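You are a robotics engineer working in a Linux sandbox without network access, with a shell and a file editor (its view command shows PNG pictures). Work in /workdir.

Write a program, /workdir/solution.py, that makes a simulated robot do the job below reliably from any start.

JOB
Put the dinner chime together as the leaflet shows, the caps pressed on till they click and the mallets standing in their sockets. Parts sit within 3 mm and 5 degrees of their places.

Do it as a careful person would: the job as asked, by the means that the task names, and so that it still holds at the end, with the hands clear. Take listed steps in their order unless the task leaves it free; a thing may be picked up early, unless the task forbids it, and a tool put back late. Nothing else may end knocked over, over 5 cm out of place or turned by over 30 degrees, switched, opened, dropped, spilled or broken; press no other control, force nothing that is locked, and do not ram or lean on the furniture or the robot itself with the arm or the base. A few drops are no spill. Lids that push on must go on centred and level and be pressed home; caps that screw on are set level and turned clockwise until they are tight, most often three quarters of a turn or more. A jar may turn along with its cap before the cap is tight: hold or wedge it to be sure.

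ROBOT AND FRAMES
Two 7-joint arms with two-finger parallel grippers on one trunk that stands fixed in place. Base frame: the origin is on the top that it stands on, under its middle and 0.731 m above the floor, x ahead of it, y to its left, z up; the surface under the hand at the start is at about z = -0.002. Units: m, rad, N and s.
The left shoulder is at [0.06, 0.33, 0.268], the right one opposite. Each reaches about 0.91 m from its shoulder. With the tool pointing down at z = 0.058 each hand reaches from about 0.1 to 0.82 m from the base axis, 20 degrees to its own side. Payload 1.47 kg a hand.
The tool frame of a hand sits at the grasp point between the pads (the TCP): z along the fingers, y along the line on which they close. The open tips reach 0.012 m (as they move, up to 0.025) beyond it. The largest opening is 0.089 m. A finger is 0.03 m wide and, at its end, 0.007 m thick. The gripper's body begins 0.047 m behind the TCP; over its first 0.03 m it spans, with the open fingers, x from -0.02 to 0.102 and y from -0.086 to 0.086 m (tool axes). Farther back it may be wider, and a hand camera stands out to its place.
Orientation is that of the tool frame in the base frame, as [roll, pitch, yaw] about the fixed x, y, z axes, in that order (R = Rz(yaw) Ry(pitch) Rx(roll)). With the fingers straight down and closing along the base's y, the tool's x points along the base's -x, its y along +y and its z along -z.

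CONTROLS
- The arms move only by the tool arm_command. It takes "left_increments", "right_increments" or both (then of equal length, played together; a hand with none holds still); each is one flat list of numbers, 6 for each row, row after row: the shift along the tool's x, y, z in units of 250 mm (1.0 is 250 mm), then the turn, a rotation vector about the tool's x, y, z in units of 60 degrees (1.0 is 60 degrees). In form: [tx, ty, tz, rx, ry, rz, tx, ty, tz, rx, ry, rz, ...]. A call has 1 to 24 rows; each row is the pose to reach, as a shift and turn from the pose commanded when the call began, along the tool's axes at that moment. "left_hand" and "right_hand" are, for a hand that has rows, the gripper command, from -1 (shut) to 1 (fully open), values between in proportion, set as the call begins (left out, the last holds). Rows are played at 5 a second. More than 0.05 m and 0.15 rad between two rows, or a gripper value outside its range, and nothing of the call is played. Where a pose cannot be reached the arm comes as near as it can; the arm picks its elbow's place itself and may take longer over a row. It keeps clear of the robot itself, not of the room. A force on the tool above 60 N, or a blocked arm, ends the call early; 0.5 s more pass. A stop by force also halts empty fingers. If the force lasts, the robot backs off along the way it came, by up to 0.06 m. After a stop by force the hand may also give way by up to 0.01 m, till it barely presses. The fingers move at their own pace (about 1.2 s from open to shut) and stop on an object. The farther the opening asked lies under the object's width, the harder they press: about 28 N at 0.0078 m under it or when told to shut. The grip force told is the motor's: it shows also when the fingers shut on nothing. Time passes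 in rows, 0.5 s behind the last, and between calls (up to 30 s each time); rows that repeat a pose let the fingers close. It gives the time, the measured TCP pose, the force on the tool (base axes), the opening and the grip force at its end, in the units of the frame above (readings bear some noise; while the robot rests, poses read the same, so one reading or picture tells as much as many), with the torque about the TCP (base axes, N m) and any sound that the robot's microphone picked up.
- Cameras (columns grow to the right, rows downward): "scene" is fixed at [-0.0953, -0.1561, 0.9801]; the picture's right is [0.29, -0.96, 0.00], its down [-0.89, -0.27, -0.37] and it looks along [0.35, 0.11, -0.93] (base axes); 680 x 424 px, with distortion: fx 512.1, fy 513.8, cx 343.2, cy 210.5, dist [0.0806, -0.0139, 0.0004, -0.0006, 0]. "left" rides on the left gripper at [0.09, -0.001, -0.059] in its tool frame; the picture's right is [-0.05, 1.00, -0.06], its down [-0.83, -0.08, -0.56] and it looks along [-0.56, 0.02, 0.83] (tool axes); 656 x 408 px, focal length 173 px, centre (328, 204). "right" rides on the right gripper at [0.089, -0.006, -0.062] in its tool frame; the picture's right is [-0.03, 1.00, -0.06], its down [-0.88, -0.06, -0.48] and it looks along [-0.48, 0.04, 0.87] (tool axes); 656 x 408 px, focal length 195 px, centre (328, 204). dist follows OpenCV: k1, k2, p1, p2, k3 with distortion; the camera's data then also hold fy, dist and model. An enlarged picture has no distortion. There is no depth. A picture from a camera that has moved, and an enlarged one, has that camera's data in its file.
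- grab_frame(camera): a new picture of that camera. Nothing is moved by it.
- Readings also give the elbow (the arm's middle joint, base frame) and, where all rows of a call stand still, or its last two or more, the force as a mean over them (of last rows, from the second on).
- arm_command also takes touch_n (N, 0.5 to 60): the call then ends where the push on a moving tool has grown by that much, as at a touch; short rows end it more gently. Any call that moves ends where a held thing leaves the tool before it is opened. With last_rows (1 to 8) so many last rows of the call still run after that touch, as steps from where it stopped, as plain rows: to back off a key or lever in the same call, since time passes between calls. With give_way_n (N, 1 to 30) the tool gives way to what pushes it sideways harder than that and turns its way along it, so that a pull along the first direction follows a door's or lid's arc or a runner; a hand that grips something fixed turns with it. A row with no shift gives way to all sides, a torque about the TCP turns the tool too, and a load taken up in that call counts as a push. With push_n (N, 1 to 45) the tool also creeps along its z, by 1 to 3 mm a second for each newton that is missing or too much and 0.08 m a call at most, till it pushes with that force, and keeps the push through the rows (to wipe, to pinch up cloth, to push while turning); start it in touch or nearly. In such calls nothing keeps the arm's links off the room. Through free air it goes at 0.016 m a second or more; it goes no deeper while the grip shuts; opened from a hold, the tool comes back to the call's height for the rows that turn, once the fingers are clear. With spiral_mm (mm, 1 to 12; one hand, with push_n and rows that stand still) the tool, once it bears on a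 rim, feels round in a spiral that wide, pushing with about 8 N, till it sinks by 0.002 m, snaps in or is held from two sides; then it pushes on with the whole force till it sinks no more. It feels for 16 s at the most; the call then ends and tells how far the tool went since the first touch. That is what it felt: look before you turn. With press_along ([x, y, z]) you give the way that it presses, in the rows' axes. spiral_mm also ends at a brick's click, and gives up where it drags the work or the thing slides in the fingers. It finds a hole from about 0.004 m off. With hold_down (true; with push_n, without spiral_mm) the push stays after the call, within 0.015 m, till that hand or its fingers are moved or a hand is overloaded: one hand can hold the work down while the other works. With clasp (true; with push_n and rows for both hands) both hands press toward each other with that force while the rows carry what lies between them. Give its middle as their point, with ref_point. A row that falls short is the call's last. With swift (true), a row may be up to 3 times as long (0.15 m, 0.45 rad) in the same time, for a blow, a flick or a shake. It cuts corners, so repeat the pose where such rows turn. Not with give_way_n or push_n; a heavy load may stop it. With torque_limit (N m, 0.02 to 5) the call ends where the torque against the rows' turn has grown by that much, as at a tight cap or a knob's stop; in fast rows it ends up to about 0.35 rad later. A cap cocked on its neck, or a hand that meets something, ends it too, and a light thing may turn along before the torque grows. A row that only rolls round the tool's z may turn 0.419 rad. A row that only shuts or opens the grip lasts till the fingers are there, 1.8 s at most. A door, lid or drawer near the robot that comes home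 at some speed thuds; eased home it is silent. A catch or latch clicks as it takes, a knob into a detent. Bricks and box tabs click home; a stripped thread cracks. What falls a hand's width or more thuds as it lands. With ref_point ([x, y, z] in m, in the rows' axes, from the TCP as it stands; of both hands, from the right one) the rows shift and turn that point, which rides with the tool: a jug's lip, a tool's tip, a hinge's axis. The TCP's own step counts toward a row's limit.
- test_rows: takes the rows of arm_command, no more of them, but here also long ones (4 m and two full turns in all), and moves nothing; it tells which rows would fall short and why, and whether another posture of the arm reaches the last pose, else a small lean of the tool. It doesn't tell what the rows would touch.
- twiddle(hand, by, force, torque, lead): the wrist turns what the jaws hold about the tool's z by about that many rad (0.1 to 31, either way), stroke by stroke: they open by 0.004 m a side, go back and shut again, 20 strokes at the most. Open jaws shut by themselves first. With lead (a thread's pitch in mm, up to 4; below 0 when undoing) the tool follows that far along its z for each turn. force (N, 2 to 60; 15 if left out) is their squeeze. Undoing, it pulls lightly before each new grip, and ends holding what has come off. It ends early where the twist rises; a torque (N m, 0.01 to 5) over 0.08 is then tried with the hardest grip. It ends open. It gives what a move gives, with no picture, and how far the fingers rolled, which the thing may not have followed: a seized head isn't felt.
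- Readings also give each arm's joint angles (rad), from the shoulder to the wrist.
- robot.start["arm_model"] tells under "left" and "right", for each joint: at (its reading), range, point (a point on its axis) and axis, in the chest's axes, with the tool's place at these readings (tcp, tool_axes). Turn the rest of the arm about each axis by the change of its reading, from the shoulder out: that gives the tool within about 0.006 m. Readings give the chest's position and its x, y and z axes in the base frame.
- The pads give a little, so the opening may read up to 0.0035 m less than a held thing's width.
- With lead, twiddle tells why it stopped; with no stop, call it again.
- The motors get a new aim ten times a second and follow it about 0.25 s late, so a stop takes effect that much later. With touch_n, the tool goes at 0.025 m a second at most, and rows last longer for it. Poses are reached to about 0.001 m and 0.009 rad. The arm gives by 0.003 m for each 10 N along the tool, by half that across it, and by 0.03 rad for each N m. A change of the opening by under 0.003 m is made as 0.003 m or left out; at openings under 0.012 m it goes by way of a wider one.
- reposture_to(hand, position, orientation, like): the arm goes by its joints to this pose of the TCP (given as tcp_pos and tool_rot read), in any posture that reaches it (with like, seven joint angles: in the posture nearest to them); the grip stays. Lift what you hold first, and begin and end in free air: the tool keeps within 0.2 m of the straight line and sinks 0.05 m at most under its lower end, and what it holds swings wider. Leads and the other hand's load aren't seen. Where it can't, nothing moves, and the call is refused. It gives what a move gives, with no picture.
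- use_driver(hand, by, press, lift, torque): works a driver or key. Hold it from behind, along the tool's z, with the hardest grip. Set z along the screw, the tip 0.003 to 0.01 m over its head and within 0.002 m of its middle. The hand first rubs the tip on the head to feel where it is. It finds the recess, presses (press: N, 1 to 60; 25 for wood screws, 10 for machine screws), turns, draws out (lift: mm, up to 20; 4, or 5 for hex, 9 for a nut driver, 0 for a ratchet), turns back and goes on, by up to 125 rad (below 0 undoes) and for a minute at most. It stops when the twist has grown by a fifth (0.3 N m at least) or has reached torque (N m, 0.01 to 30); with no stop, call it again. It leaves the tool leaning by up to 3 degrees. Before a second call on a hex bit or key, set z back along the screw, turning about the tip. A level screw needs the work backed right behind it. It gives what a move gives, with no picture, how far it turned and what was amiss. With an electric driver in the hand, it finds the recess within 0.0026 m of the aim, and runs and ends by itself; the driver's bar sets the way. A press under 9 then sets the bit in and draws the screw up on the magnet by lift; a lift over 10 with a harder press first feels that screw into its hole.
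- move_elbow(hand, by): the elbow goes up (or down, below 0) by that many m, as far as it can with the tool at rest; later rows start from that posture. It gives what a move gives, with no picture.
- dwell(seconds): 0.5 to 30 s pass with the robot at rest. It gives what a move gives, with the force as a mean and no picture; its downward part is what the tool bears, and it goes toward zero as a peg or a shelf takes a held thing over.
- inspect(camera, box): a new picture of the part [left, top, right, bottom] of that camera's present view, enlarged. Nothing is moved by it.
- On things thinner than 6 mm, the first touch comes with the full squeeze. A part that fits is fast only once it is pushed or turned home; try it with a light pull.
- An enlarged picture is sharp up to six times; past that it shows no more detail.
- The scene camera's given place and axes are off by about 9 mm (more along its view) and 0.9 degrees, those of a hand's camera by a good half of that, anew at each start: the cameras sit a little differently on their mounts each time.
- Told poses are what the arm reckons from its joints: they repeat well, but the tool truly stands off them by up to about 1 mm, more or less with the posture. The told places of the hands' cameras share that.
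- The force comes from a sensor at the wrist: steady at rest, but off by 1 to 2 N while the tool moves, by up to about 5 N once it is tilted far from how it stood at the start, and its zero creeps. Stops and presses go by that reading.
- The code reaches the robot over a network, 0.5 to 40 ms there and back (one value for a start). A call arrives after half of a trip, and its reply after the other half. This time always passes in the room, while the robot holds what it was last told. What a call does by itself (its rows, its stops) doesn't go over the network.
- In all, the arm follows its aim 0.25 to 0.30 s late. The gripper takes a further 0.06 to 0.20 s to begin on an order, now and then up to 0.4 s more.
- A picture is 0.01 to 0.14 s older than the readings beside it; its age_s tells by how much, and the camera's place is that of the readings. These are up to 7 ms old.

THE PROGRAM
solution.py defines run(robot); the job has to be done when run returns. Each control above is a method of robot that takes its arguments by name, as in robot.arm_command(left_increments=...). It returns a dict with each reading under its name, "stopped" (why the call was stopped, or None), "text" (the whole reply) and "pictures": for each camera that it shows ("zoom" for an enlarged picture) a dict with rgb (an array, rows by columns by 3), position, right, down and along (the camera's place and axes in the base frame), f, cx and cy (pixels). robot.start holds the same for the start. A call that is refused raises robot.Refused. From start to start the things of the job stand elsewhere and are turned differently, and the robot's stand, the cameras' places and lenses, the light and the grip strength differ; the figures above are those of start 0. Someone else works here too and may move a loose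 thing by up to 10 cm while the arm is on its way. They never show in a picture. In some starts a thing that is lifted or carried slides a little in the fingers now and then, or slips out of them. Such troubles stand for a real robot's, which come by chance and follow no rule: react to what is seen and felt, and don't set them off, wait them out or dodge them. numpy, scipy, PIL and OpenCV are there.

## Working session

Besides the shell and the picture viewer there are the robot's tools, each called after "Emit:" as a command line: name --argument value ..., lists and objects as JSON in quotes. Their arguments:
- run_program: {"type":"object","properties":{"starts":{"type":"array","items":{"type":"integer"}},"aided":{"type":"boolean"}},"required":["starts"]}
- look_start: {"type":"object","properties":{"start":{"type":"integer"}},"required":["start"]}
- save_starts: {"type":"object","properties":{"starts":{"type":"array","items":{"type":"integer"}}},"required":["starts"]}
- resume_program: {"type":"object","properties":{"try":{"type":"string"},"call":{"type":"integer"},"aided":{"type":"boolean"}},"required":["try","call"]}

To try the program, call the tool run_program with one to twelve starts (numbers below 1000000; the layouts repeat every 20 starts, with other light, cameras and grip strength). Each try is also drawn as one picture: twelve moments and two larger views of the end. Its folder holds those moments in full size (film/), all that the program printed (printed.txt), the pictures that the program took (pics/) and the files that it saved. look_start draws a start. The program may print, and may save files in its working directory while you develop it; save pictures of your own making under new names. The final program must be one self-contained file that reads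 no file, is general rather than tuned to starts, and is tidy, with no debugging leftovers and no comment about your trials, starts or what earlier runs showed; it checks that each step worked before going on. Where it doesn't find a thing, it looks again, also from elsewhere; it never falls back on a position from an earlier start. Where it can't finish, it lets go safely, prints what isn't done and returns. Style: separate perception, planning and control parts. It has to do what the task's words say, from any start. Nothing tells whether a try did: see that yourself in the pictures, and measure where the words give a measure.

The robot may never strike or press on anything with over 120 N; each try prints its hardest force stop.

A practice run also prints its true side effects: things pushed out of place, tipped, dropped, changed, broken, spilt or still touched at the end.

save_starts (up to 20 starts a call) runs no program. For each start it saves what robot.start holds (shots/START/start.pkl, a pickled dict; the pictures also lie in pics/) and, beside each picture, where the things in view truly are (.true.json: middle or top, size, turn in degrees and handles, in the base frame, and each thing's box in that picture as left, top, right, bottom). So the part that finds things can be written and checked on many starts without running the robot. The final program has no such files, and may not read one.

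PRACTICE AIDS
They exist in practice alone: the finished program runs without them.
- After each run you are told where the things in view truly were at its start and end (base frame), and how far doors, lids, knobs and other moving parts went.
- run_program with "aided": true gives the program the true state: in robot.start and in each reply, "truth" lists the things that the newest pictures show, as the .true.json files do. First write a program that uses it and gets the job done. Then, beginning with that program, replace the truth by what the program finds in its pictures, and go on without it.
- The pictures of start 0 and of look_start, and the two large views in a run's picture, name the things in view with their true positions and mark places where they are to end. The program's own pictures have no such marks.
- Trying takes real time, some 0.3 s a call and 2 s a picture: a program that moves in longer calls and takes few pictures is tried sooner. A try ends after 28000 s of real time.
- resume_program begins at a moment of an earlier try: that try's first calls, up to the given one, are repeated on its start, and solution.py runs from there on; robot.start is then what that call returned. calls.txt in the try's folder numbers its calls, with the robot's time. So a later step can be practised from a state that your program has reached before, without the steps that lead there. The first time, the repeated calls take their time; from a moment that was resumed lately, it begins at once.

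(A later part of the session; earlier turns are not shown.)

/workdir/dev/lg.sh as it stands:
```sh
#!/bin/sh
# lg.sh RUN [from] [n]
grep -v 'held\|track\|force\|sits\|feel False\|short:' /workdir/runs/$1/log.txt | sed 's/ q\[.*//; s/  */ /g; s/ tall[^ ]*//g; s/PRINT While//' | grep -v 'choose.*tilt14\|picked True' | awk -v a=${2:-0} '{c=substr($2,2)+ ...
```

```bash
cd /workdir/dev && cat src/10_perception.py
```

```text
# =============================================================================
# Perception: cameras
# =============================================================================

WORK_AREA = ((0.0, -0.66), (0.66, 0.66))


def camera_pose(picture):
    u, _, vt = np.linalg.svd(np.column_stack([picture[k] for k in ('right', 'down', 'along')]))
    return Pose(np.array(picture['position'], float), u @ vt)


class Camera:
    """A hand's camera: its mount as told, the error of that, and its white balance."""

    def __init__(self, picture, tool):
        self.told_mount = tool.seeing(camera_pose(picture))
        self.f = picture['f']
        self.size = np.array(picture['rgb'].shape[1::-1])
        self.error = np.zeros(6)
        self.white = np.ones(3, np.float32)

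    def corrected(self, told):
        return told.carrying(Pose(self.error[:3], turn(self.error[3:])))

    @property
    def mount(self):
        return self.corrected(self.told_mount)

    def window(self, tool, points):
        """The box of the picture that holds these points, for enlarging."""
        q = self.mount.inner(tool.inner(points))
        uv = np.clip(self.size / 2 + self.f * q[:, :2] / np.maximum(q[:, 2:], 0.01), 0, self.size)
        share = np.clip((np.ptp(uv, axis=0) / self.size).max(), 1 / 6, 1)
        half = share * self.size / 2
        middle = np.clip((uv.min(0) + uv.max(0)) / 2, half, self.size - half)
        return [int(round(x)) for x in np.r_[middle - half, middle + half]]

    def balance(self, view):
        """Takes the commonest tint of the work top for white."""
        colours, seen = view.sample(view.rgb.astype(np.float32), level_grid(*WORK_AREA, 0, 0.005))
        colours = colours[seen] + 1
        colours = colours[(colours.min(1) > np.median(colours.min(1))) & (colours.max(1) < 250)]
        if len(colours) > 100:
            self.white = np.median(colours / colours.mean(1, keepdims=True), axis=0)


def tint(name, colours):
    """How strongly these colours show the named material; higher is more so."""
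    r, g, b = np.moveaxis(colours, -1, 0)
    total = r + g + b + 25
    if name == 'dark':
        return -0.2 * np.log(colours.max(-1) + 12) - 0.6 * np.ptp(colours, axis=-1) / total
    if name == 'light':
        return 0.1 * np.log(total)
    if name == 'grey':
        return -np.ptp(colours, axis=-1) / total
    return {'red': lambda: r - np.maximum(g, b), 'yellow': lambda: np.minimum(r, g) - b,
            'green': lambda: g - np.maximum(r, b), 'blue': lambda: b - np.maximum(r, g),
            'warm': lambda: r - b}[name]() / total


class View:
    """A picture of a hand's camera, with what is needed to measure in it."""

    def __init__(self, picture, camera, tool, width):
        self.rgb, self.camera, self.tool, self.width = picture['rgb'], camera, tool, width
        self.told = camera_pose(picture)
        self.f = picture['f']
        self.centre = np.array([picture['cx'], picture['cy']]) - 0.5
        self.refresh()

    def refresh(self):
        """Takes over the camera's present calibration."""
        self.eye = self.camera.corrected(self.told)
        self.image = cv2.GaussianBlur(self.rgb.astype(np.float32), (0, 0), 0.7) / self.camera.white
        self.open = np.ones(self.rgb.shape[:2], np.uint8)
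        for low, high in hand_blocks(self.width):
            self.cover(self.tool.outer(list(product(*zip(low - 0.7 * MM, high + 0.7 * MM)))))

    def cover(self, points):
        """Marks as hidden what lies behind the convex hull of these points."""
        points = points[self.eye.inner(points)[:, 2] > 0.005]
        if len(points) > 2:
            cv2.fillConvexPoly(self.open, cv2.convexHull(self.project(points).round().astype(np.int32)), 0)

    def without(self, parts):
        """This view, with what lies behind these parts marked as hidden."""
        view = copy(self)
        view.open = self.open.copy()
        for part in parts:
            for piece in np.array_split(part.skin[::5], 4 if part.kind == 'mallet' else 1):
                view.cover(piece + 1 * MM * unit(piece - piece.mean(0)))
        return view

    def project(self, points):
        q = self.eye.inner(points)
        return self.centre + self.f * q[..., :2] / np.maximum(q[..., 2:], 1e-3)

    def pixels_per_metre(self, point):
        return self.f / max(self.eye.inner(point)[2], 0.03)

    def shows_detail(self, point):
        return self.pixels_per_metre(point) > 3 / MM

    def shows(self, points):
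        """Which of these points are in plain sight."""
        u, v = self.project(points).round().astype(int).T
        inside = (u >= 0) & (u < self.open.shape[1]) & (v >= 0) & (v < self.open.shape[0])
        inside[inside] = self.open[v[inside], u[inside]] > 0
        return inside

    def read(self, image, uv):
        """The image's values at a grid of pixels, and whether these are in plain sight."""
        uv = np.clip(uv, -1e4, 1e4).astype(np.float32)
        return (cv2.remap(image, uv, None, cv2.INTER_LINEAR, borderMode=cv2.BORDER_REPLICATE),
                cv2.remap(self.open, uv, None, cv2.INTER_NEAREST) > 0)

    def sample(self, image, points):
        return self.read(image, self.project(points))

    def tint_at(self, name, points):
        """The named tint at a grid of points; NaN where they are hidden."""
        colours, seen = self.sample(self.image, points)
        return np.where(seen, tint(name, colours), np.nan)

    def tinted(self, name, centre, radius, least):
        """Whether most of a level ring shows at least so much of the named tint."""
        return np.mean(self.tint_at(name, centre + radius * compass(12)[None]) > least) > 0.7


def level_grid(low, high, z, step):
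    x, y = np.meshgrid(np.arange(low[0], high[0], step), np.arange(low[1], high[1], step))
    return np.stack([x, y, np.full_like(x, z)], axis=-1)


# =============================================================================
# Perception: fitting a part's outline to the edges in pictures
# =============================================================================
# An outline is a list of strokes: (drawing points, points just ahead of them on
# the stroke, a point inside, the tints of which one is stronger inside, if any is known).

def circle_stroke(centre, radius, tints, n=32):
    rim = compass(n) * radius
    return centre + rim, centre + rim @ turn(0.02 * UP).T, np.array(centre, float), tints


def edge_stroke(centre, outward, along, tints=()):
    """An edge of a rectangular face: its middle is `outward` of the face's centre, its ends `along` from there."""
    points = centre + outward + np.linspace(-0.9, 0.9, max(8, int(np.linalg.norm(along) / 4)))[:, None] * along
    return points, points + 0.2 * unit(along), np.array(centre, float), tints


def face_strokes(part, view, centre, half, tints, overhang=0.02):
    """The edges of a level face of a part's drawing behind which its sides are hidden."""
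    eye, spans = part.inner(view.eye.p) / part.stretch - centre, np.diag([*half, 0])
    return [edge_stroke(centre, sign * spans[axis], spans[1 - axis], tints) for axis, sign in product((0, 1), (1, -1))
            if half[axis] - sign * eye[axis] > overhang * abs(eye[2])]


def trimmed(stroke, keep):
    """A list that holds the stroke with only some of its points, or nothing if none is kept."""
    points, ahead, inside, tints = stroke
    return [(points[keep], ahead[keep], inside, tints)] if keep.any() else []


def turned_points(profile, n=48):
    return np.concatenate([compass(n) * radius + z * UP for z, radius in profile])


def silhouette_stroke(part, view, profile, tints, n, foot=(0, 0, 0)):
    """The silhouette of a convex turned shape, whose axis stands at `foot` in the part's drawing."""
    points = turned_points(profile) + foot
    uv = view.project(part.at(points))
    hull = cv2.convexHull(uv.astype(np.float32), returnPoints=False).ravel()
    hull = np.append(hull, hull[0])
    way = np.append(0, np.cumsum(np.linalg.norm(np.diff(points[hull], axis=0), axis=1) ** 0.8))
    marks = np.arange(n) / n * way[-1]
    here, ahead = (np.column_stack([np.interp(m, way, c) for c in points[hull].T])
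                   for m in (marks, marks + 0.05))
    return here, ahead, points.mean(0), tints


def box_strokes(box, view, covered=(), with_bars=False):
    """The box's strokes while the slots `covered` bear their bars, which have some play there."""
    strokes = [circle_stroke(socket, 10, ['yellow', 'light']) for socket in SOCKETS]
    for colour, x in SLOT_X.items():
        if colour not in covered:
            strokes.append(circle_stroke((x, 0, 0), 10.8, ['grey']))
            continue
        if with_bars:
            spot = (x, 0, FELT_TOP + BAR_THICK)
            strokes += [circle_stroke(spot, 9, [])] + face_strokes(box, view, spot, BAR_HALF[colour][::-1], [])
        pin = np.array([x, HOLE_X[colour], 0])
        if view.shows_detail(box.at(pin)):
            end = silhouette_stroke(box, view, PIN_END, [], 50, pin)
            strokes += trimmed(end, end[0][:, 2] > PIN_END[0][0] + 0.5)
            strokes.append(circle_stroke(pin + TALL_PIN_TOP * UP, PIN_END[-1][1], [], 16))
    eye = box.inner(view.eye.p) / box.stretch
    for stroke in face_strokes(box, view, (0, 0, 0), BOX_HALF, ['red'], overhang=0.15):
        free = np.ones(len(stroke[0]), bool)
        for colour, z in product(covered, (FELT_TOP, FELT_TOP + BAR_THICK)):
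            sighted = stroke[0] + (eye - stroke[0]) * z / eye[2] - SLOT_X[colour] * EX
            free &= (abs(sighted[:, :2]) > np.add(BAR_HALF[colour][::-1], 3.5)).any(1)
        strokes += trimmed(stroke, free)
    return strokes


def mallet_strokes(mallet, view):
    """The silhouettes of head and shaft, but for where the one crosses the other."""
    def beside(stroke, profile):
        hull = cv2.convexHull(view.project(mallet.at(turned_points(profile))).astype(np.float32))
        return np.array([cv2.pointPolygonTest(hull, uv, True) < -2 for uv in view.project(mallet.at(stroke[0]))])

    head = silhouette_stroke(mallet, view, HEAD, ['red'], 60)
    shaft = silhouette_stroke(mallet, view, SHAFT, ['yellow', 'green'], 140)
    return trimmed(head, beside(head, SHAFT)) + trimmed(shaft, beside(shaft, HEAD))


def cap_strokes(cap, view):
    z, radius = CAP[-1 if cap.inner(view.eye.p)[2] > 0 else 0]
    end_face = [circle_stroke((0, 0, z), radius, [], 24)] * int(view.shows_detail(cap.p))
    return [silhouette_stroke(cap, view, CAP, ['dark', 'grey'], 80)] + end_face


def bar_strokes(bar, view):
    x, y = BAR_HALF[bar.kind]
    if not bar.on_edge:
        holes = [circle_stroke((sign * HOLE_X[bar.kind], 0, 0), 3.3, [], 24) for sign in (1, -1)]
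        return [circle_stroke((0, 0, 0), 9, [])] + holes + face_strokes(bar, view, (0, 0, 0), (x, y), [])
    top = [edge_stroke((0, y, -BAR_THICK / 2), sign * a, b)
           for sign, (a, b) in product((1, -1), permutations((x * EX, BAR_THICK / 2 * UP)))]
    facing = unit(bar.inner(view.eye.p))[2]
    side = (0, 0, -BAR_THICK * (facing < 0))
    return [circle_stroke(side, 9, [bar.kind]), edge_stroke(side, -y * EY, x * EX)] * int(abs(facing) > 0.25) + top


def outline(part, view):
    """A part's strokes in this view, the one by which it is spotted first."""
    return {'box': box_strokes, 'cap': cap_strokes, 'mallet': mallet_strokes}.get(part.kind, bar_strokes)(part, view)


def fitting_step(tints, inner, outer):
    """From 0 to 1, how well a step between these colours suits a stroke with these tints."""
    if not tints:
        return 1
    return np.clip(np.max([tint(name, inner) - tint(name, outer) for name in tints], axis=0) / 0.04, 0, 1)


def aligned(part, views, shifts=((0, 0, 0),), turns=((0, 0, 0),), pivot=None, strokes=None):
    """The part after that one of these shifts, and of these turns about a pivot, which puts
    most of its outline (or of so many of its strokes) on edges. Its `match` tells how much."""
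    pivot = part.mark if pivot is None else pivot
    shifts, turns = np.asarray(shifts), turn(turns)
    scores = []
    for view in views:
        score, count = 0, 0
        apart = max(1.2, 0.9 * MM * view.pixels_per_metre(pivot))
        for points, ahead, inside, tints in outline(part, view)[:strokes]:
            here, onward, middle = (view.project((part.at(np.atleast_2d(some)) - pivot) @ turns.transpose(0, 2, 1)
                                                 + pivot + shifts[:, None, None]) for some in (points, ahead, inside))
            uv, normal = (a.reshape(-1, len(points), 2) for a in (here, outward(here, onward, middle)))
            (inner, seen), (outer, _) = (view.read(view.image, uv + k * apart * normal) for k in (-1, 1))
            contrast = distance(inner, outer) / (np.linalg.norm(inner + outer, axis=-1) / 2 + 20)
            score += (np.tanh(contrast / 0.15) * fitting_step(tints, inner, outer) * seen).sum(1)
            count += len(points)
        scores.append(score / count)
    best = np.sum(scores, axis=0).argmax()
    move = Pose(pivot + shifts[best // len(turns)], turns[best % len(turns)])
    return replace(move.carrying(part.shifted(-pivot)), match=float(np.sort(scores, axis=0)[-2:, best][0]))


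def outward(uv, ahead, inside):
    """A stroke's outward normals in the picture."""
    normal = unit(ahead - uv)[..., ::-1] * (1, -1)
    return np.where(np.sum(normal * (uv - inside), axis=-1, keepdims=True) < 0, -normal, normal)


def trace_edges(part, view, strokes, reach):
    """Seeks an edge within `reach` across each point of the strokes.

    Gives, for the points in plain sight, the drawing points, the edges' pixels, the
    outward normals in the picture and whether an edge was found.
    """
    span = max(2.5, reach * view.pixels_per_metre(part.mark))
    offsets = np.arange(-np.ceil(span) - 3, np.ceil(span) + 3.1, 0.5)
    traced = []
    for points, ahead, inside, tints in strokes:
        uv, onward, middle = (view.project(part.at(some)) for some in (points, ahead, inside))
        along, normal = unit(onward - uv), outward(uv, onward, middle)
        grid = uv[:, None] + normal[:, None] * offsets[:, None]
        colours = np.mean([view.read(view.image, grid + k * along[:, None])[0] for k in (-1, 0, 1)], axis=0)
        seen = view.read(view.image, grid)[1]
        slope = np.linalg.norm(gaussian_filter1d(colours, 1.5, axis=1, order=1), axis=2)
        strength = slope / (np.linalg.norm(colours.mean(1), axis=1)[:, None] + 20)
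        merit = strength * np.exp(-0.5 * (offsets / span) ** 2)
        merit *= fitting_step(tints, np.roll(colours, 5, axis=1), np.roll(colours, -5, axis=1))
        merit *= (strength >= np.roll(strength, 1, axis=1)) & (strength > np.roll(strength, -1, axis=1))
        merit *= (abs(offsets) <= span) & np.roll(seen, 4, axis=1) & np.roll(seen, -4, axis=1)
        rows, best = np.arange(len(uv)), np.clip(merit.argmax(1), 1, len(offsets) - 2)
        before, peak, after = (strength[rows, best + k] for k in (-1, 0, 1))
        offset = offsets[best] + 0.25 * (after - before) / np.maximum(2 * peak - before - after, 1e-9)
< truncated lines 303-359 >
...x, slopes.T @ (weight * miss) + x / spread)
    hits = np.split(found & (abs(misses(x)) < 2 * fine), np.cumsum([len(trace[3]) for trace in traces[:-1]]))
    hits.sort(key=lambda some: some.sum() / (len(some) + 20))
    return replace(posed(x), match=float(np.mean([some.sum() / max(len(some), 30) for some in hits[spare:]])))


# =============================================================================
# Perception: finding the parts
# =============================================================================

NEAR_SHIFTS = level_grid((-8 * MM, -8 * MM), (8 * MM, 8 * MM), 0, 0.7 * MM).reshape(-1, 3)


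def round_things(view, name, z, inner, outer, least, area=WORK_AREA, gaps=1, hidden=-1):
    """Places at height z where a tint is stronger at the radius `inner` than at `outer`, all round but for
    `gaps` of twelve directions; the clearest come first. Out of sight, it is taken to be stronger by `hidden`."""
    step = 1.25 * MM
    grid = level_grid(*area, z, step)
    colours, seen = view.sample(view.image, grid)
    level = tint(name, cv2.GaussianBlur(colours, (0, 0), 0.9))

    def ring(image, radius):
        return np.array([np.roll(image, np.round(-d[1::-1] * radius / step).astype(int), (0, 1))
                         for d in compass(12)])

    contrast = np.where(ring(seen, outer), ring(level, inner) - ring(level, outer), hidden).astype(np.float32)
    worst = np.partition(contrast, gaps, axis=0)[gaps]
    score = cv2.GaussianBlur(np.maximum(worst, 0) * seen, (0, 0), 1.2)
    rows, columns = np.nonzero((score == cv2.dilate(score, np.ones((11, 11)))) & (score > least))
    order = np.argsort(-score[rows, columns])[:14]
    return grid[rows[order], columns[order]]


def find_box(view, like=None, covered=()):
    """The chime box, known by its two brass sockets and its row of sound holes or bars."""
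    z = like.p[2] if like else BOX_HEIGHT * MM - 0.004
    rings = round_things(view, 'yellow', z + 2 * MM, 7.5 * MM, 14 * MM, 0.02, gaps=2)
    span = np.subtract(*SOCKETS)
    wood = np.array([[(x, y, 0) for x in (-64, -12, 40, 104) for y in (-74, -48, 20)]])
    best = None
    for a, b in permutations(rings, 2):
        wide = np.linalg.norm(a - b) / (np.linalg.norm(span) * MM)
        if not 0.8 < wide < 1.3:
            continue
        box = Part(np.zeros(3), turn(UP * (bearing(a - b) - np.pi / 2)), 'box', wide, like.tall if like else 1.0)
        box = box.shifted(a - box.at(SOCKETS[0]))
        if np.mean(view.tint_at('red', box.at(wood)) > 0.03) < 0.5:
            continue
        doubt = (0.01, 0.01, 1 * MM, 0, 0, 0.1, 0.002 if like else 0.1, 0)
        box = fit(replace(box, wide=(like or box).wide), [view], doubt, (5 * MM, 3 * MM, 1.5 * MM),
                  partial(box_strokes, covered=covered, with_bars=True), hints=[box])
        if box.match > (best.match if best else 0.5):
            best = box
    return best


def tracked(box, covered, views, close_views=()):
    """The box where these views show it; None if they tell that it isn't about where it was."""
    all_strokes = partial(box_strokes, covered=covered, with_bars=True)
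    if sum(view.shows(box.at(stroke[0])).sum() for view in views for stroke in all_strokes(box, view)) < 40:
        return box
    rough = fit(box, views, (2 * MM, 2 * MM, 0, 0, 0, 1 * DEG, 0, 0), (3 * MM, 2 * MM, 1.2 * MM),
                all_strokes, spare=len(views) // 2, play=0.4 * MM)
    if rough.match < 0.6:
        return None
    views = [*views, *close_views]
    fine = fit(rough, views, (0.6 * MM, 0.6 * MM, 0, 0, 0, 0.2 * DEG, 0, 0), (1 * MM, 0.7 * MM, 0.5 * MM),
               partial(box_strokes, covered=covered), spare=len(views) // 2)
    return fine if fine.match > 0.6 else rough


def calibrated(cameras, views):
    """Fits these cameras' errors to views of the empty box, and gives the box; None if the views disagree."""
    hints = {view: box for view in views if (box := find_box(view))}
    if any(sum(view.camera is camera for view in hints) < 3 for camera in cameras):
        return None
    doubt = (0.02, 0.02, 0.02, 0, 0, 0.1, 0.1, 0)
    box = max(hints.values(), key=lambda box: box.match)
    box = fit(box, list(hints), doubt, (2 * MM, 2 * MM), cameras=cameras, hints=list(hints.values()))
    for view in views:
        view.refresh()
    box = fit(box, views, doubt, (4 * MM, 2 * MM, 1 * MM, 1 * MM), cameras=cameras)
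    return box if box.match > 0.8 else None


def deepened(part, view, views, kit, turns=((0, 0, 0),), strokes=1):
    """A part that one view shows, moved along the line of sight to where the others show it too."""
    ray = (part.mark - view.eye.p) / (part.mark - view.eye.p)[2]
    rises = kit.p[2] + np.arange(-BOX_HEIGHT + 4, 50) * MM * kit.tall - part.mark[2]
    return aligned(part, views, rises[:, None] * ray, turns, strokes=strokes)


def bar_at(colour, place, view, views, kit):
    """The bar whose spot a view seems to show at this place."""
    if not (view.tinted('grey', place, 12 * MM, -0.09) and view.tinted(colour, place, 4 * MM, 0.02)):
        return None
    bar = deepened(Part(place, np.eye(3), colour, kit.wide, kit.tall), view, views, kit)
    if bar.match < 0.4:
        return None
    angles = list(product(np.arange(0, 180, 1.5), np.arange(-30, 31, 6)))
    bar = aligned(bar, views, turns=Rotation.from_euler('ZY', angles, True).as_rotvec())
    bar = measured(aligned(bar, views, turns=np.arange(-42, 43, 6)[:, None] * DEG * bar.R[:, 0]), views)
    return bar if abs(bar.R[2, 1]) < np.sin(45 * DEG) else None


def bar_on_edge_at(colour, place, view, views, kit):
    """The bar, standing or leaning on a long edge, whose spot a view seems to show at this place."""
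    if not view.tinted(colour, place, 2 * MM, 0.02):
        return None
    bar = Part(place, np.eye(3), colour, kit.wide, kit.tall, on_edge=True)
    angles = product(bearing(view.eye.p - place) / DEG + np.arange(-30, 210, 1.5), range(42, 91, 12))
    bar = aligned(bar, [view], turns=Rotation.from_euler('ZX', list(angles), True).as_rotvec())
    bar = aligned(bar, [view], NEAR_SHIFTS / 2)
    if bar.match < 0.45:
        return None
    for step in (3 * DEG, 1 * DEG):
        axes = np.array([bar.R[:, 0], unit(np.cross(bar.R[:, 0], view.eye.p - bar.p)), UP])
        turns = list(product(range(-4, 5, 2), (-1, 0, 1), (-0.3, 0, 0.3))) @ axes * step
        bar = deepened(bar, view, views, kit, turns, None)
    bar = measured(bar, views)
    top = bar.at([[(x, BAR_WIDTH / 2, -BAR_THICK / 2) for x in range(-60, 61, 10)]])
    return bar if sum(np.mean(other.tint_at('grey', top) > -0.07) > 0.7 for other in views) > 1 else None


def mallet_at(place, view, views, kit):
    """The mallet whose red head a view seems to show at this place, on a pale wooden shaft."""
    ways = compass(360)
    shafts = place + ways[:, None] * np.linspace(20, HEAD_Z - 20, 40)[:, None] * MM * kit.tall
    aside = np.cross(UP, ways)[:, None] * 8 * MM
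    ridge = view.tint_at('yellow', shafts) - np.maximum(view.tint_at('yellow', shafts + aside),
                                                        view.tint_at('yellow', shafts - aside))
    score = gaussian_filter1d(np.clip(np.nan_to_num(ridge) / 0.06, 0, 1).mean(1), 1, mode='wrap')
    if score.max() < 0.3 or not view.tinted('red', place, 7 * MM, 0.08):
        return None
    mallet = Part(place, swing(UP, -ways[score.argmax()]), 'mallet', kit.wide, kit.tall)
    mallet = aligned(mallet.shifted(place - mallet.mark), [view], NEAR_SHIFTS / 2, strokes=1)
    mallet = deepened(mallet, view, views, kit)
    if mallet.match < 0.4:
        return None
    sight = unit(mallet.mark - view.eye.p)
    axes = np.array([sight, unit(np.cross(sight, mallet.R[:, 2]))])
    mallet = aligned(mallet, views, turns=list(product(np.arange(-2, 2.1, 0.5), range(-36, 37))) @ axes * DEG)
    mallet = max((measured(guess, views) for guess in (mallet, with_shaft_end(mallet, views))), key=lambda m: m.match)
    return mallet if sum(other.tinted('red', mallet.mark, 8 * MM, 0.08) for other in views) > 1 else None


def with_shaft_end(mallet, views):
    """The mallet, stretched from its head to where the wood of its shaft ends."""
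    lengths = np.arange(0.12, 0.18, 0.5 * MM)
    wood = np.array([view.tint_at('yellow', (mallet.mark - lengths[:, None] * mallet.R[:, 2])[None])[0]
                     for view in views])
    fall = -np.nan_to_num(gaussian_filter1d(wood, 2.5, order=1)).sum(0)
    if fall.max() < 0.012:
        return mallet
    length = lengths[fall.argmax()]
    return replace(mallet, p=mallet.mark - length * mallet.R[:, 2], tall=length / (HEAD_Z * MM))


def cap_at(place, view, views, kit):
    """The black cap that a view seems to show at this place. Only close views tell which way up it is."""
    def sunk(cap):
        x, y, z = kit.inner(cap.p) / kit.stretch
        return z < 4 - BOX_HEIGHT * (abs(x) > BOX_HALF[0] or abs(y) > BOX_HALF[1])

    cap = aligned(Part(place, np.eye(3), 'cap', kit.wide, kit.tall), [view], NEAR_SHIFTS, strokes=1)
    if cap.match < 0.4 or not view.tinted('grey', cap.p, 4 * MM, -0.08):
        return None
    cap = measured(deepened(cap, view, views, kit), views)
    if cap.match < 0.25 or sunk(cap):
        return None
    in_detail = view.shows_detail(cap.p)
    guesses = [replace(cap, R=cap.R * (1, -1, -1)).shifted(-2 * MM * UP)] * int(in_detail)
    if cap.match < (0.9 if in_detail else 0.8):
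        ways = [unit(way + rise * UP) for rise in (0, -0.6, 0.6) for way in compass(12)]
        guesses += [replace(cap, R=swing(UP, way)) for way in ways[:None if in_detail else 6]]
    best = max([cap] + [measured(guess, views) for guess in guesses], key=lambda c: c.match + 0.02 * (c is cap))
    return None if sunk(best) else best


def measured(part, views):
    """The whole pose of a loose part that is roughly known. Two views have to show it."""
    turns_and_stretches = {'mallet': (0.1, 0.1, 0, 0, 0.03), 'cap': (0.1, 0.1, 0, 0.005, 0.01)}
    doubt = (5 * MM,) * 3 + turns_and_stretches.get(part.kind, (0.1, 0.1, 0.1, 0.002, 0))
    if part.kind == 'cap' and not views[0].shows_detail(part.p):
        doubt = doubt[:3] + (0.1 * (1 - part.R[2, 2]),) * 2 + (0,) * 3
    return fit(part, views, doubt, (2.5 * MM, 1.5 * MM, 0.8 * MM), frame=Pose(part.mark, part.R),
               spare=len(views) - 2)


def find_parts(kind, views, kit, z, area, fallen=False):
    """The parts of a kind that lie in an area, about at the height z; the clearest come first.

    With `fallen`, bars stand on their edges, and caps may lie between things that the views mark as hiding.
    """
    if kind == 'mallet':
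        part_at, name, radii, least, gaps = mallet_at, 'red', (6, 18), 0.03, 3
    elif kind == 'cap':
        part_at, name, radii, least, gaps = cap_at, 'dark', (4, 14), 0.035, 3
    elif fallen:
        part_at, name, radii, least, gaps = partial(bar_on_edge_at, kind), kind, (2, 14), 0.04, 6
    else:
        part_at, name, radii, least, gaps = partial(bar_at, kind), kind, (5, 12.5), 0.025, 1
    parts, (inner, outer) = [], np.multiply(radii, (MM, MM * kit.wide))
    for view in views:
        for place in round_things(view, name, z, inner, outer, least, area, gaps, 0.1 * fallen):
            sight = unit(place - view.eye.p)
            if any(np.linalg.norm(np.cross(sight, known.mark - place)) < 0.01 for known in parts):
                continue
            part = part_at(place, view, views, kit)
            if part and part.match > (0.75 if fallen else 0.78):
                parts.append(part)
            if parts and kind in BAR_LENGTH:
                return parts
    return distinct(parts)


def distinct(parts):
    """These parts, the clearest first, without those that would fill much the same space as a clearer one."""
    def overlap(a, b):
        return (distance(a.mark, b.mark) < 0.012
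                or np.isfinite(cKDTree(a.skin).query(b.skin[::20], distance_upper_bound=2 * MM)[0]).mean() > 0.3)

    parts = sorted(parts, key=lambda part: -part.match)
    return [part for k, part in enumerate(parts) if not any(overlap(part, clearer) for clearer in parts[:k])]


def still_there(part, view, others):
    """Whether a view agrees with a part's pose, as far as the other parts leave it in sight."""
    view = view.without([other for other in others if other.skin[:, 2].mean() > part.skin[:, 2].mean()])
    if sum(view.shows(part.at(stroke[0])).sum() for stroke in outline(part, view)) < 30:
        return True
    seen = fit(part, [view], (2 * MM, 2 * MM, 0, 0, 0, 2 * DEG, 0, 0))
    return seen.match > 0.55 and distance(seen.mark, part.mark) < 3.5 * MM


def held_part(part, view, pinch):
    """A part in the fingers. It may have slid down between the pads, or turned about the point `pinch`."""
    across = view.tool.R[:, 1]
    level = unit(np.cross(UP, across))
    frame = Pose(pinch, np.column_stack([level, across, np.cross(level, across)]))
    # A part's width in the picture says little about its distance, and a cap even gives in the grip.
    slide, swivel, doubt = {
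        'cap': (0, 0, (0.4 * MM, 0.4 * MM, 1.2 * MM, 0.4 * DEG, 0.4 * DEG, 0.4 * DEG, 0.05, 0.05)),
        'mallet': (6, 0, (0.8 * MM, 0.3 * MM, 1.2 * MM, 0.3 * DEG, 1 * DEG, 0.3 * DEG, 0.05, 0)),
    }.get(part.kind, (18, 20, (1.2 * MM, 0.4 * MM, 1.2 * MM, 0.4 * DEG, 2 * DEG, 0.4 * DEG, 0, 0)))

    def refined(guess):
        seen = fit(guess, [view], doubt, (2 * MM, 1.2 * MM, 0.8 * MM), frame=frame)
        return replace(seen, wide=part.wide, tall=part.tall)

    unmoved = refined(part)
    if unmoved.match > 0.85:
        return unmoved
    shifts = list(product(np.arange(-slide, slide + 1, 1.5), [0], np.arange(-8, 13))) @ frame.R.T * MM
    moved = refined(aligned(part, [view], shifts, np.arange(-swivel, swivel + 1, 2)[:, None] * DEG * across, pinch))
    return moved if moved.match > unmoved.match + 0.08 else unmoved


def landed(mallet, eye, pinch, height):
    """A held mallet whose end touches at this height, which tells how far along the line of sight it is."""
    end = eye + (mallet.p - eye) * (height - eye[2]) / (mallet.p - eye)[2]
    if distance(end, mallet.p) > 0.016:
        return mallet
    pivot = mallet.outer(mallet.inner(pinch) * UP)
    return replace(mallet, p=end, R=swing(mallet.R[:, 2], unit(pivot - end)) @ mallet.R)


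def sits(part, views):
    """Whether the views show a part in this pose on the box."""
    def above_socket(mallet, view):
        return [rest for stroke in outline(mallet, view) for rest in trimmed(stroke, stroke[0][:, 2] > SOCKET_DEPTH)]

    if part.kind == 'mallet':
        seen = fit(part, views, (0, 0, 3 * MM, 2 * DEG, 2 * DEG, 0, 0, 0), (6 * MM, 3 * MM, 1 * MM),
                   above_socket, spare=1)
    else:
        seen = fit(part, views, (2 * MM, 2 * MM, 2 * MM, 1 * DEG, 1 * DEG, 1 * DEG, 0, 0), spare=1)
    return seen.match > 0.5 and distance(seen.p, part.p) < 3 * MM and seen.R[2, 2] > np.cos(5 * DEG)
```

```bash
cd /workdir/dev && cat src/90_debug.py harness2.py; ls ../runs | tail -12; ls ../runs/040_start180 | head -20
```

```text
# ---- development layer (never part of the final file) ----
import sys, pickle, time, traceback, builtins
np.set_printoptions(suppress=True, linewidth=200, precision=1)
_LOG = open('log.txt', 'w'); _VIEWS = []; _STATE = dict(truth=None, clock=0, calls=0)
def _log(*a):
    builtins.print(f"{_STATE['clock']:6.1f} c{_STATE['calls']} v{len(_VIEWS)-1}", *a, file=_LOG, flush=True)
def print(*a):
    builtins.print(*a); _log('PRINT', *a)
    if isinstance(sys.exc_info()[1], (ValueError, cv2.error)): _log('PRINT', traceback.format_exc())
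class _Robot:
    def __init__(s, r): s.r = r; s.start = r.start; s.Refused = r.Refused
    def __getattr__(s, n):
        def call(**k):
            _STATE['calls'] += 1
            try: r = getattr(s.r, n)(**k)
            except s.r.Refused as e:
                _log('REFUSED', n, e); raise
            _STATE['clock'] = r.get('clock', _STATE['clock'])
            if r.get('truth') and n in ('inspect', 'grab_frame'): _STATE['truth'] = r['truth']
            if n == 'test_rows' and 'every row' not in r['text']: _log('  short:', r['text'][:160].replace('\n', ' '))
            odd = {x: r[x] for x in r if x == 'heard' or 'reach' in x and n not in ('test_rows', 'move_elbow')}
            if r['stopped'] and 'as much as was asked' not in r['stopped'] or odd: _log('  reply', r['stopped'], odd)
            return r
        return call
def _err(p):
    if p is None: return 'None'
    s = f'{p.kind} m{p.match:.2f} at{p.p*1000}'
    name = {'box': 'chime box', 'cap': 'bar cap', 'mallet': 'chime mallet'}.get(p.kind, p.kind + ' spot tone bar')
    T = [t for t in _STATE['truth'] or [] if t['name'] == name]
    tilt = np.degrees(np.arccos(np.clip(p.R[2, 2], -1, 1)))
    if not T: return s + f' tilt{tilt:.1f}'
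    c = p.at((0, 0, {'box': -9.5, 'cap': 0, 'mallet': 80}.get(p.kind, -4)))
    t = min(T, key=lambda t: distance(c, t['centre']))
    s += f" err{(c - t['centre'])*1000} tilt{tilt:.1f}/{t.get('tilt')}"
    if p.kind not in ('cap', 'mallet'): s += f" dyaw{(np.degrees(bearing(p.R[:, 0])) - t['yaw'] + 45) % 90 - 45:.1f}"
    if p.kind == 'mallet': s += f" tall{p.tall:.3f}/{t['size'][2]/.16:.3f}"
    return s
def _wrap(owner, name, after):
    g = owner if isinstance(owner, dict) else None
    f = g[name] if g else getattr(owner, name)
    def w(*a, **k):
        r = f(*a, **k)
        try: after(r, *a, **k)
        except Exception as e: _log('debug error', name, repr(e))
        return r
    g.__setitem__(name, w) if g else setattr(owner, name, w)
def _pose(p):
    lean = swing(-UP, p.R[:, 2])
    return f'{p.p*1000} h{np.degrees(bearing(-lean.T @ p.R[:, 0])):.0f} tilt{np.degrees(np.arcsin(p.R[2, 0])):.0f} roll{np.degrees(np.arcsin(p.R[2, 1])):.0f}'
def _keep(v, arm, *a, **k):
    _VIEWS.append(dict(side=arm.side, rgb=cv2.imencode('.png', v.rgb)[1], told=(v.told.p, v.told.R), f=v.f, centre=v.centre, tool=(v.tool.p, v.tool.R),
                       width=v.width, truth=_STATE['truth'], load=arm.load and vars(arm.load), pinch=getattr(arm, 'pinch', None), joints=arm.joints, call=_STATE['calls'], loose=[vars(p) for p in _JOB[0].bench.loose],
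                       box=_JOB[0].bench.box and vars(_JOB[0].bench.box), filled=[s.name for s in _JOB[0].bench.filled]))
_JOB = []
_wrap(Assembly, '__init__', lambda r, s, *a: _JOB.append(s))
_wrap(Arm, 'look', _keep)
_wrap(Arm, 'choose', lambda r, s, ways, costs, room: _log(' choose', s.side, f'cost{costs[r[0]]:.1f} rank{int((costs < costs[r[0]]).sum())}', _pose(ways[r[0]][-1]), f'top{r[1][0].p[2]*1000:.0f} q{s.joints}'))
_wrap(Arm, 'feel', lambda r, s, shift, *a: _log('  feel', r, f'of{shift[2]*1000:.1f} z{s.tool.p[2]*1000:.1f} w{s.width*1000:.1f} F{s.force}'))
_wrap(Scout, 'calibrate', lambda r, s: _log('cal', _err(s.bench.box), f'wide{s.bench.box.wide:.4f}', [a.camera.error * 1000 for a in s.arms]))
_wrap(Scout, 'seek_box', lambda r, s: _log('seek', _err(s.bench.box)))
_wrap(Scout, 'survey', lambda r, s, arm, *a: [_log('survey', arm.side, _err(p)) for p in s.bench.loose if p.p[1] * arm.outward > -0.12])
_wrap(Scout, 'examine', lambda r, *a: _log('examine', _err(r)))
_wrap(Scout, 'track_box', lambda r, s, *a: _log(' track', r, _err(s.bench.box)))
_wrap(globals(), 'held_part', lambda r, p, v, *a: _log(' held', _err(r), 'moved', (r.p - p.p) @ v.tool.R * 1000, turn_of(r.R @ p.R.T) @ v.tool.R / DEG, f'w{v.width*1000:.1f}/{p.girth*1000:.1f}'))
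_wrap(globals(), 'fit', lambda r, *a, **k: _STATE.__setitem__('fit', r))
_wrap(globals(), 'sits', lambda r, p, *a: _log(' sits', r, _err(_STATE['fit']), 'off', (_STATE['fit'].p - p.p) * 1000))
_wrap(Assembly, 'pick', lambda r, *a: _log(' picked', r))
_wrap(globals(), 'still_there', lambda r, *a: _log(' hover', r, _err(_STATE['fit'])))
_wrap(globals(), 'tightness', lambda r, *a: _log(f' tight {r.min():.1f}'))
_wrap(Assembly, 'nudge', lambda r, *a: _log('NUDGED'))
_wrap(Assembly, 'set_down', lambda r, *a: _log('SET DOWN'))
_wrap(Scout, 'look_round', lambda r, s, place, kind: _log('ROUND', place * 1000, [_err(p) for p in s.bench.loose if p.kind == kind]))
_wrap(Arm, 'unwind', lambda r, s: _STATE['calls'] > 5 and _log('UNWOUND', s.side))
_wrap(Assembly, 'insert', lambda r, s, arm, seat: _log('SEATED', seat.name))
_wrap(Arm, 'play', lambda r, s, *a, **k: np.linalg.norm(s.force) > 9 and _log('   force', s.force, s.tool.p * 1000))
_run = run
def run(robot):
    t0 = time.process_time()
    try: _run(_Robot(robot))
    except Exception as e: _log(traceback.format_exc()); print('CRASH', repr(e))
    job = _JOB[0]
    print(f"clock {_STATE['clock']:.0f} calls {_STATE['calls']} views {len(_VIEWS)} cpu {time.process_time()-t0:.0f}")
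    pickle.dump(dict(views=_VIEWS, cams={a.side: dict(mount=(a.camera.told_mount.p, a.camera.told_mount.R), f=a.camera.f, error=a.camera.error, white=a.camera.white) for a in job.arms},
                     clutter=job.bench.clutter.astype(np.float32), wood=job.bench.woodwork.astype(np.float32)), open('dump.pkl', 'wb'))


# ---- practice harness: opens the fingers over the box (never part of the final file) ----
_DROPS = dict(rng=None, left=None)
_DROP_KINDS, _END = KINDS
_move0 = Arm.move
def _move(s, *poses):
    if _DROPS['rng'] is None:
        _DROPS['rng'] = np.random.default_rng(int(s.robot.start['pictures']['left']['rgb'].sum()))
        _DROPS['left'] = list(_DROP_KINDS)
    rng = _DROPS['rng']
    if s.load and len(poses) > 6 and s.load.kind in _DROPS['left'] and right_way_up(_JOB[0].taken_from):
        box = _JOB[0].bench.box
        fine = [(k, p) for k in range(2, len(poses) - 2) for p in between(poses[k], poses[k + 1], 0.005, 0.03)]
        fine = [(k, p) for k, p in fine if (abs(box.inner(p.p) / box.stretch)[:2] < np.add(BOX_HALF, 25)).all()]
        if fine:
            _DROPS['left'].remove(s.load.kind)
            k, p = fine[int(rng.integers(len(fine)))]
            _log('HARNESS drop', s.load.kind, box.inner(p.p) * 1000)
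            s.play(list(poses[:k + 1]) + [p])
            s.open_to(0.035 if s.load.kind == 'mallet' else s.width + 0.007)
            s.play([s.aim.shifted(UP * 0.02)])
            s.open_to(0)
            s.check_load()
            poses = poses[k + 1:]
    return _move0(s, *poses)
Arm.move = _move
_fit0 = Assembly.fit_part
def _fit(s, seat):
    if seat.kind == _END: raise SystemError('end of the practice')
    return _fit0(s, seat)
Assembly.fit_part = _fit
036_start159
036_start161
037_start163
037_start164
037_start166
037_start172
038_start166
039_start163
040_start175
040_start176
040_start180
040_start185
calls.txt
dump.pkl
film
film.png
log.txt
pics
printed.txt
solution.py
```

```bash
cd /workdir/dev && grep -n HARNESS ../runs/040_start180/log.txt | cut -c1-120; n=$(grep HARNESS ../runs/040_start180/log.txt | grep mallet | head -1 | awk '{print substr($2,2)}'); ./lg.sh 040_start180 $n 60 150
```

```text
25: 229.6 c135 v43 HARNESS drop red [-109.6  -10.7   60.9]
94: 480.9 c273 v76 HARNESS drop green [-97.4  41.   69.1]
134: 653.5 c361 v98 HARNESS drop blue [-108.    42.8   70.5]
192: 857.8 c472 v124 HARNESS drop cap [53.5 12.7 68.9]
205: 908.5 c500 v131 HARNESS drop cap [69.3 12.3 69. ]
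314:1279.8 c711 v175 HARNESS drop mallet [118.8  51.1 117.2]
327:1330.1 c741 v182 HARNESS drop mallet [117.1  53.8 120.2]
 c711 v175 choose right cost3.4 rank0 [349.2 -38.7 135.2] h119 tilt62 roll0 top156
 c711 v175 HARNESS drop mallet [118.8 51.1 117.2]
 c716 v175 fitting the first mallet: it has slipped out of the fingers.
 c723 v178 ROUND [ 383.6 -133.8 176.3] ['mallet m0.91 at[ 230.2 -288.5 17.8] err[-0.6 0.7 0.4] tilt90.3/90 'mallet m0.86 at[ 389.7 -136.4 2.5] err[-0.
 c730 v181 examine mallet m0.94 at[ 230.2 -288.7 17.4] err[-0.6 0.5 0.1] tilt90.2/90
 c730 v181 tight 0.0
 c731 v181 choose right cost16.8 rank0 [ 325.5 -284.3 36.3] h8 tilt39 roll10 top133
 c736 v182 hover True mallet m0.90 at[ 230.4 -288.4 17.4] err[-0.4 0.9 0.1] tilt90.2/90
 c741 v182 choose right cost2.6 rank0 [ 375.4 -184.4 150.3] h79 tilt-50 roll0 top159
 c741 v182 HARNESS drop mallet [117.1 53.8 120.2]
 c746 v182 fitting the first mallet: it has slipped out of the fingers.
 c753 v184 fitting the first mallet: the right arm was stopped on its way.
 c760 v187 examine mallet m0.90 at[ 390.3 -136.7 1.8] err[-0.4 0.5 0.2] tilt86.7/87
 c760 v187 tight 178.8
 c760 v187 picked False
 c761 v187 choose right cost97.1 rank0 [ 445.9 -228.6 33.2] h-81 tilt0 roll0 top125
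 c765 v187 feel True of0.0 z33.9 w0.0 F[-0.4 0. 0. ]
 c766 v187 NUDGED
 c773 v190 examine mallet m0.96 at[ 392. -142.8 1. ] err[-0.1 0.5 -0.7] tilt86.8/87
 c773 v190 tight 190.0
 c773 v190 picked False
 c774 v190 choose right cost163.5 rank0 [ 449.1 -262.2 33.9] h-50 tilt0 roll0 top186
 c777 v190 feel True of-30.0 z34.3 w0.0 F[-0.8 0.4 0.4]
 c779 v190 feel True of0.0 z35.0 w0.0 F[-0.6 -0.2 -0.3]
 c780 v190 NUDGED
 c788 v193 examine mallet m0.94 at[ 398. -154.8 1.1] err[ 0.1 0.7 -0.6] tilt86.8/87
 c788 v193 tight 180.0
 c788 v193 picked False
 c789 v193 choose right cost157.3 rank0 [ 379.8 -218.4 34. ] h96 tilt0 roll0 top185
 c793 v193 feel True of-30.0 z34.5 w0.0 F[-0.3 0.4 0.6]
 c797 v193 NUDGED
 c804 v196 examine None
 c812 v199 ROUND [ 416.9 -275.7 9. ] ['mallet m0.91 at[ 398. -154.6 1.7] err[-0. -0.2 -0.4] tilt87.1/87
 c819 v202 examine mallet m0.92 at[ 397.9 -154.2 0.9] err[-0.1 0.1 -0.9] tilt86.8/87
 c819 v202 tight 126.9
 c820 v202 choose right cost164.8 rank0 [ 429.1 -203.8 26.8] h129 tilt-24 roll-10 top190
 c825 v203 hover True mallet m0.85 at[ 398. -153.9 0.9] err[-0. 0.3 -0.9] tilt86.8/87
 c826 v203 feel True of-40.0 z28.7 w14.0 F[-0.4 0.3 0.4]
 c829 v203 choose right cost10.9 rank0 [ 373.6 -197.5 103.6] h-101 tilt62 roll-0 top211
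 c836 v205 feel True of-46.7 z70.6 w8.1 F[-0.4 0.9 0.6]
 c838 v205 SEATED the first mallet
 c839 v205 choose right cost7.3 rank0 [ 261.9 -259.7 252.5] h180 tilt-20 roll0 top253
 c846 v208 ROUND [ 200. -360. 0.] []
 c847 v208 choose right cost3.2 rank0 [ 306.4 -272.8 259.8] h-160 tilt0 roll0 top260
 c853 v211 ROUND [ 360. -360. 0.] []
 c861 v214 ROUND [ 200. -120. 0.] []
 c868 v217 ROUND [ 360. -120. 0.] ['mallet m0.93 at[463.4 -26.2 28.2] err[-0.7 0.9 -0.1] tilt75.0/75
 c869 v217 choose right cost3.1 rank0 [ 334.1 -106.5 180.8] h-80 tilt0 roll0 top248
 c875 v220 examine mallet m0.89 at[463.8 -26.3 27.4] err[-0.4 0.6 -0.8] tilt75.0/75
 c875 v220 tight 146.0
 c876 v220 choose right cost154.5 rank0 [368.5 -51.3 70.9] h-150 tilt32 roll19 top198
 c881 v221 hover True mallet m0.97 at[464.2 -26.6 27.4] err[-0.1 0.4 -0.8] tilt75.0/75
 c882 v221 feel True of-40.0 z90.8 w15.1 F[ 0. -0.5 0.1]
 c883 v221 fitting the second mallet: the fingers did not get round it.
 c890 v224 examine mallet m0.90 at[467.1 -33.3 33.3] err[-0.1 -0.1 -0.6] tilt80.9/81
 c890 v224 tight 144.1
 c890 v224 picked False
 c892 v224 choose right cost177.7 rank0 [406.6 -53.9 72.7] h-109 tilt0 roll0 top166
 c895 v224 feel True of-25.0 z80.0 w0.0 F[-0.1 0.5 0.4]
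 c898 v224 NUDGED
```

View /workdir/runs/040_start180/film.png

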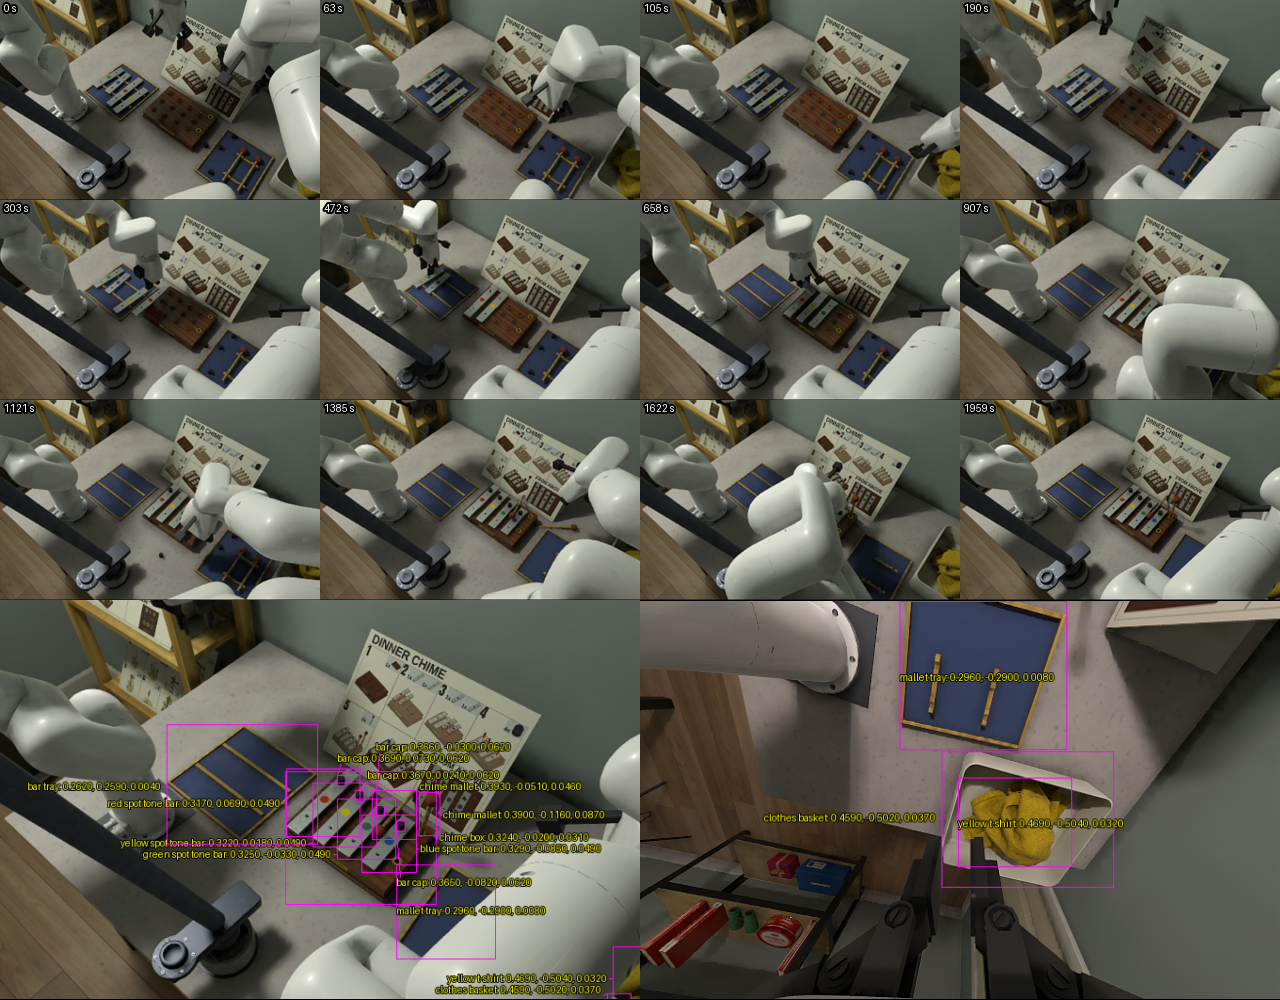

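```bash
cd /workdir/dev && awk '{c=substr($2,2)+0; if (c>=746 && c<=756) print}' ../runs/040_start180/log.txt | cut -c1-260; sed -n '750,756p' ../runs/040_start180/calls.txt | cut -c1-250; echo; grep -n 'HARNESS\|stopped on\|reply' ../runs/040_start185/log.txt | cut -c1-220 | head -20; echo; grep -n 'HARNESS\|stopped on\|reply\|hold its' ../runs/040_start175/log.txt | grep -v snap | cut -c1-220 | head -30
```

```text
1341.4 c746 v182 PRINT While fitting the first mallet: it has slipped out of the fingers.
1341.4 c747 v182  choose right cost1.9 rank0 [279.  -64.3 247.8] h-160 tilt14 roll0 top248 q[ 0.7 -0.4 -0.5  2.8  1.1  0.7  1.1]
1353.1 c753 v184   reply stopped in row 6 (right hand): the held thing left the tool; the commanded pose is now the measured one {'heard': 'thud'}
1353.1 c753 v184 PRINT While fitting the first mallet: the right arm was stopped on its way.
1353.1 c754 v184  choose right cost3.5 rank0 [ 345.1 -227.   125.2] h-120 tilt14 roll0 top249 q[ 0.8 -0.6  0.1  2.6 -0.1  1.   0.6]
750 1349.2 s inspect
751 1351.0 s arm_command
752 1351.1 s inspect
753 1353.1 s arm_command
754 1353.3 s test_rows
755 1357.9 s arm_command
756 1357.9 s inspect

28: 219.3 c131 v42 HARNESS drop red [-121.4   18.5   63.5]
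67: 340.8 c208 v61 HARNESS drop green [-103.5   70.1   62.7]
113: 557.9 c322 v90 HARNESS drop blue [ 7.4 36.3 64.9]
136: 627.9 c370 v107   reply stopped in row 2 (right hand): the arm was blocked (hand on something outside); the commanded pose is now the measured one {}
137: 627.9 c370 v107 PRINT While fitting the blue bar: the right arm was stopped on its way.
140: 654.5 c380 v107   reply None {'heard': 'thud'}

22: 215.8 c132 v42 HARNESS drop red [-126.1   10.8   63.6]
78: 406.4 c242 v68 HARNESS drop green [-73.1  16.1  63.2]
121: 551.5 c330 v88 HARNESS drop blue [17.2 20.6 68.3]
153: 679.3 c403 v104 HARNESS drop cap [-28.8  27.6  67.7]
166: 729.6 c433 v111 HARNESS drop cap [32.1 45.6 66.2]
350:1183.3 c739 v166 HARNESS drop mallet [103.8  57.2 118.1]
351:1191.0 c742 v166   reply None {'heard': 'thud'}
364:1233.3 c770 v173 HARNESS drop mallet [114.7  58.4 118.2]
410:1455.0 c936 v232 PRINT While fitting the first mallet: the right arm does not hold its pose.
416:1485.3 c959 v240   reply stopped in row 6 (right hand): the force on the tool passed its limit at 60 N (the readings are from after the stop); the commanded pose is now the measured one {}
417:1485.3 c959 v240 PRINT While fitting the first mallet: the right arm was stopped on its way.
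426:1517.9 c984 v248 PRINT While fitting the first mallet: the right arm does not hold its pose.
435:1550.6 c1009 v256 PRINT While fitting the first mallet: the right arm does not hold its pose.
444:1583.2 c1034 v264 PRINT While fitting the first mallet: the right arm does not hold its pose.
453:1622.9 c1062 v272 PRINT While fitting the first mallet: the right arm does not hold its pose.
```

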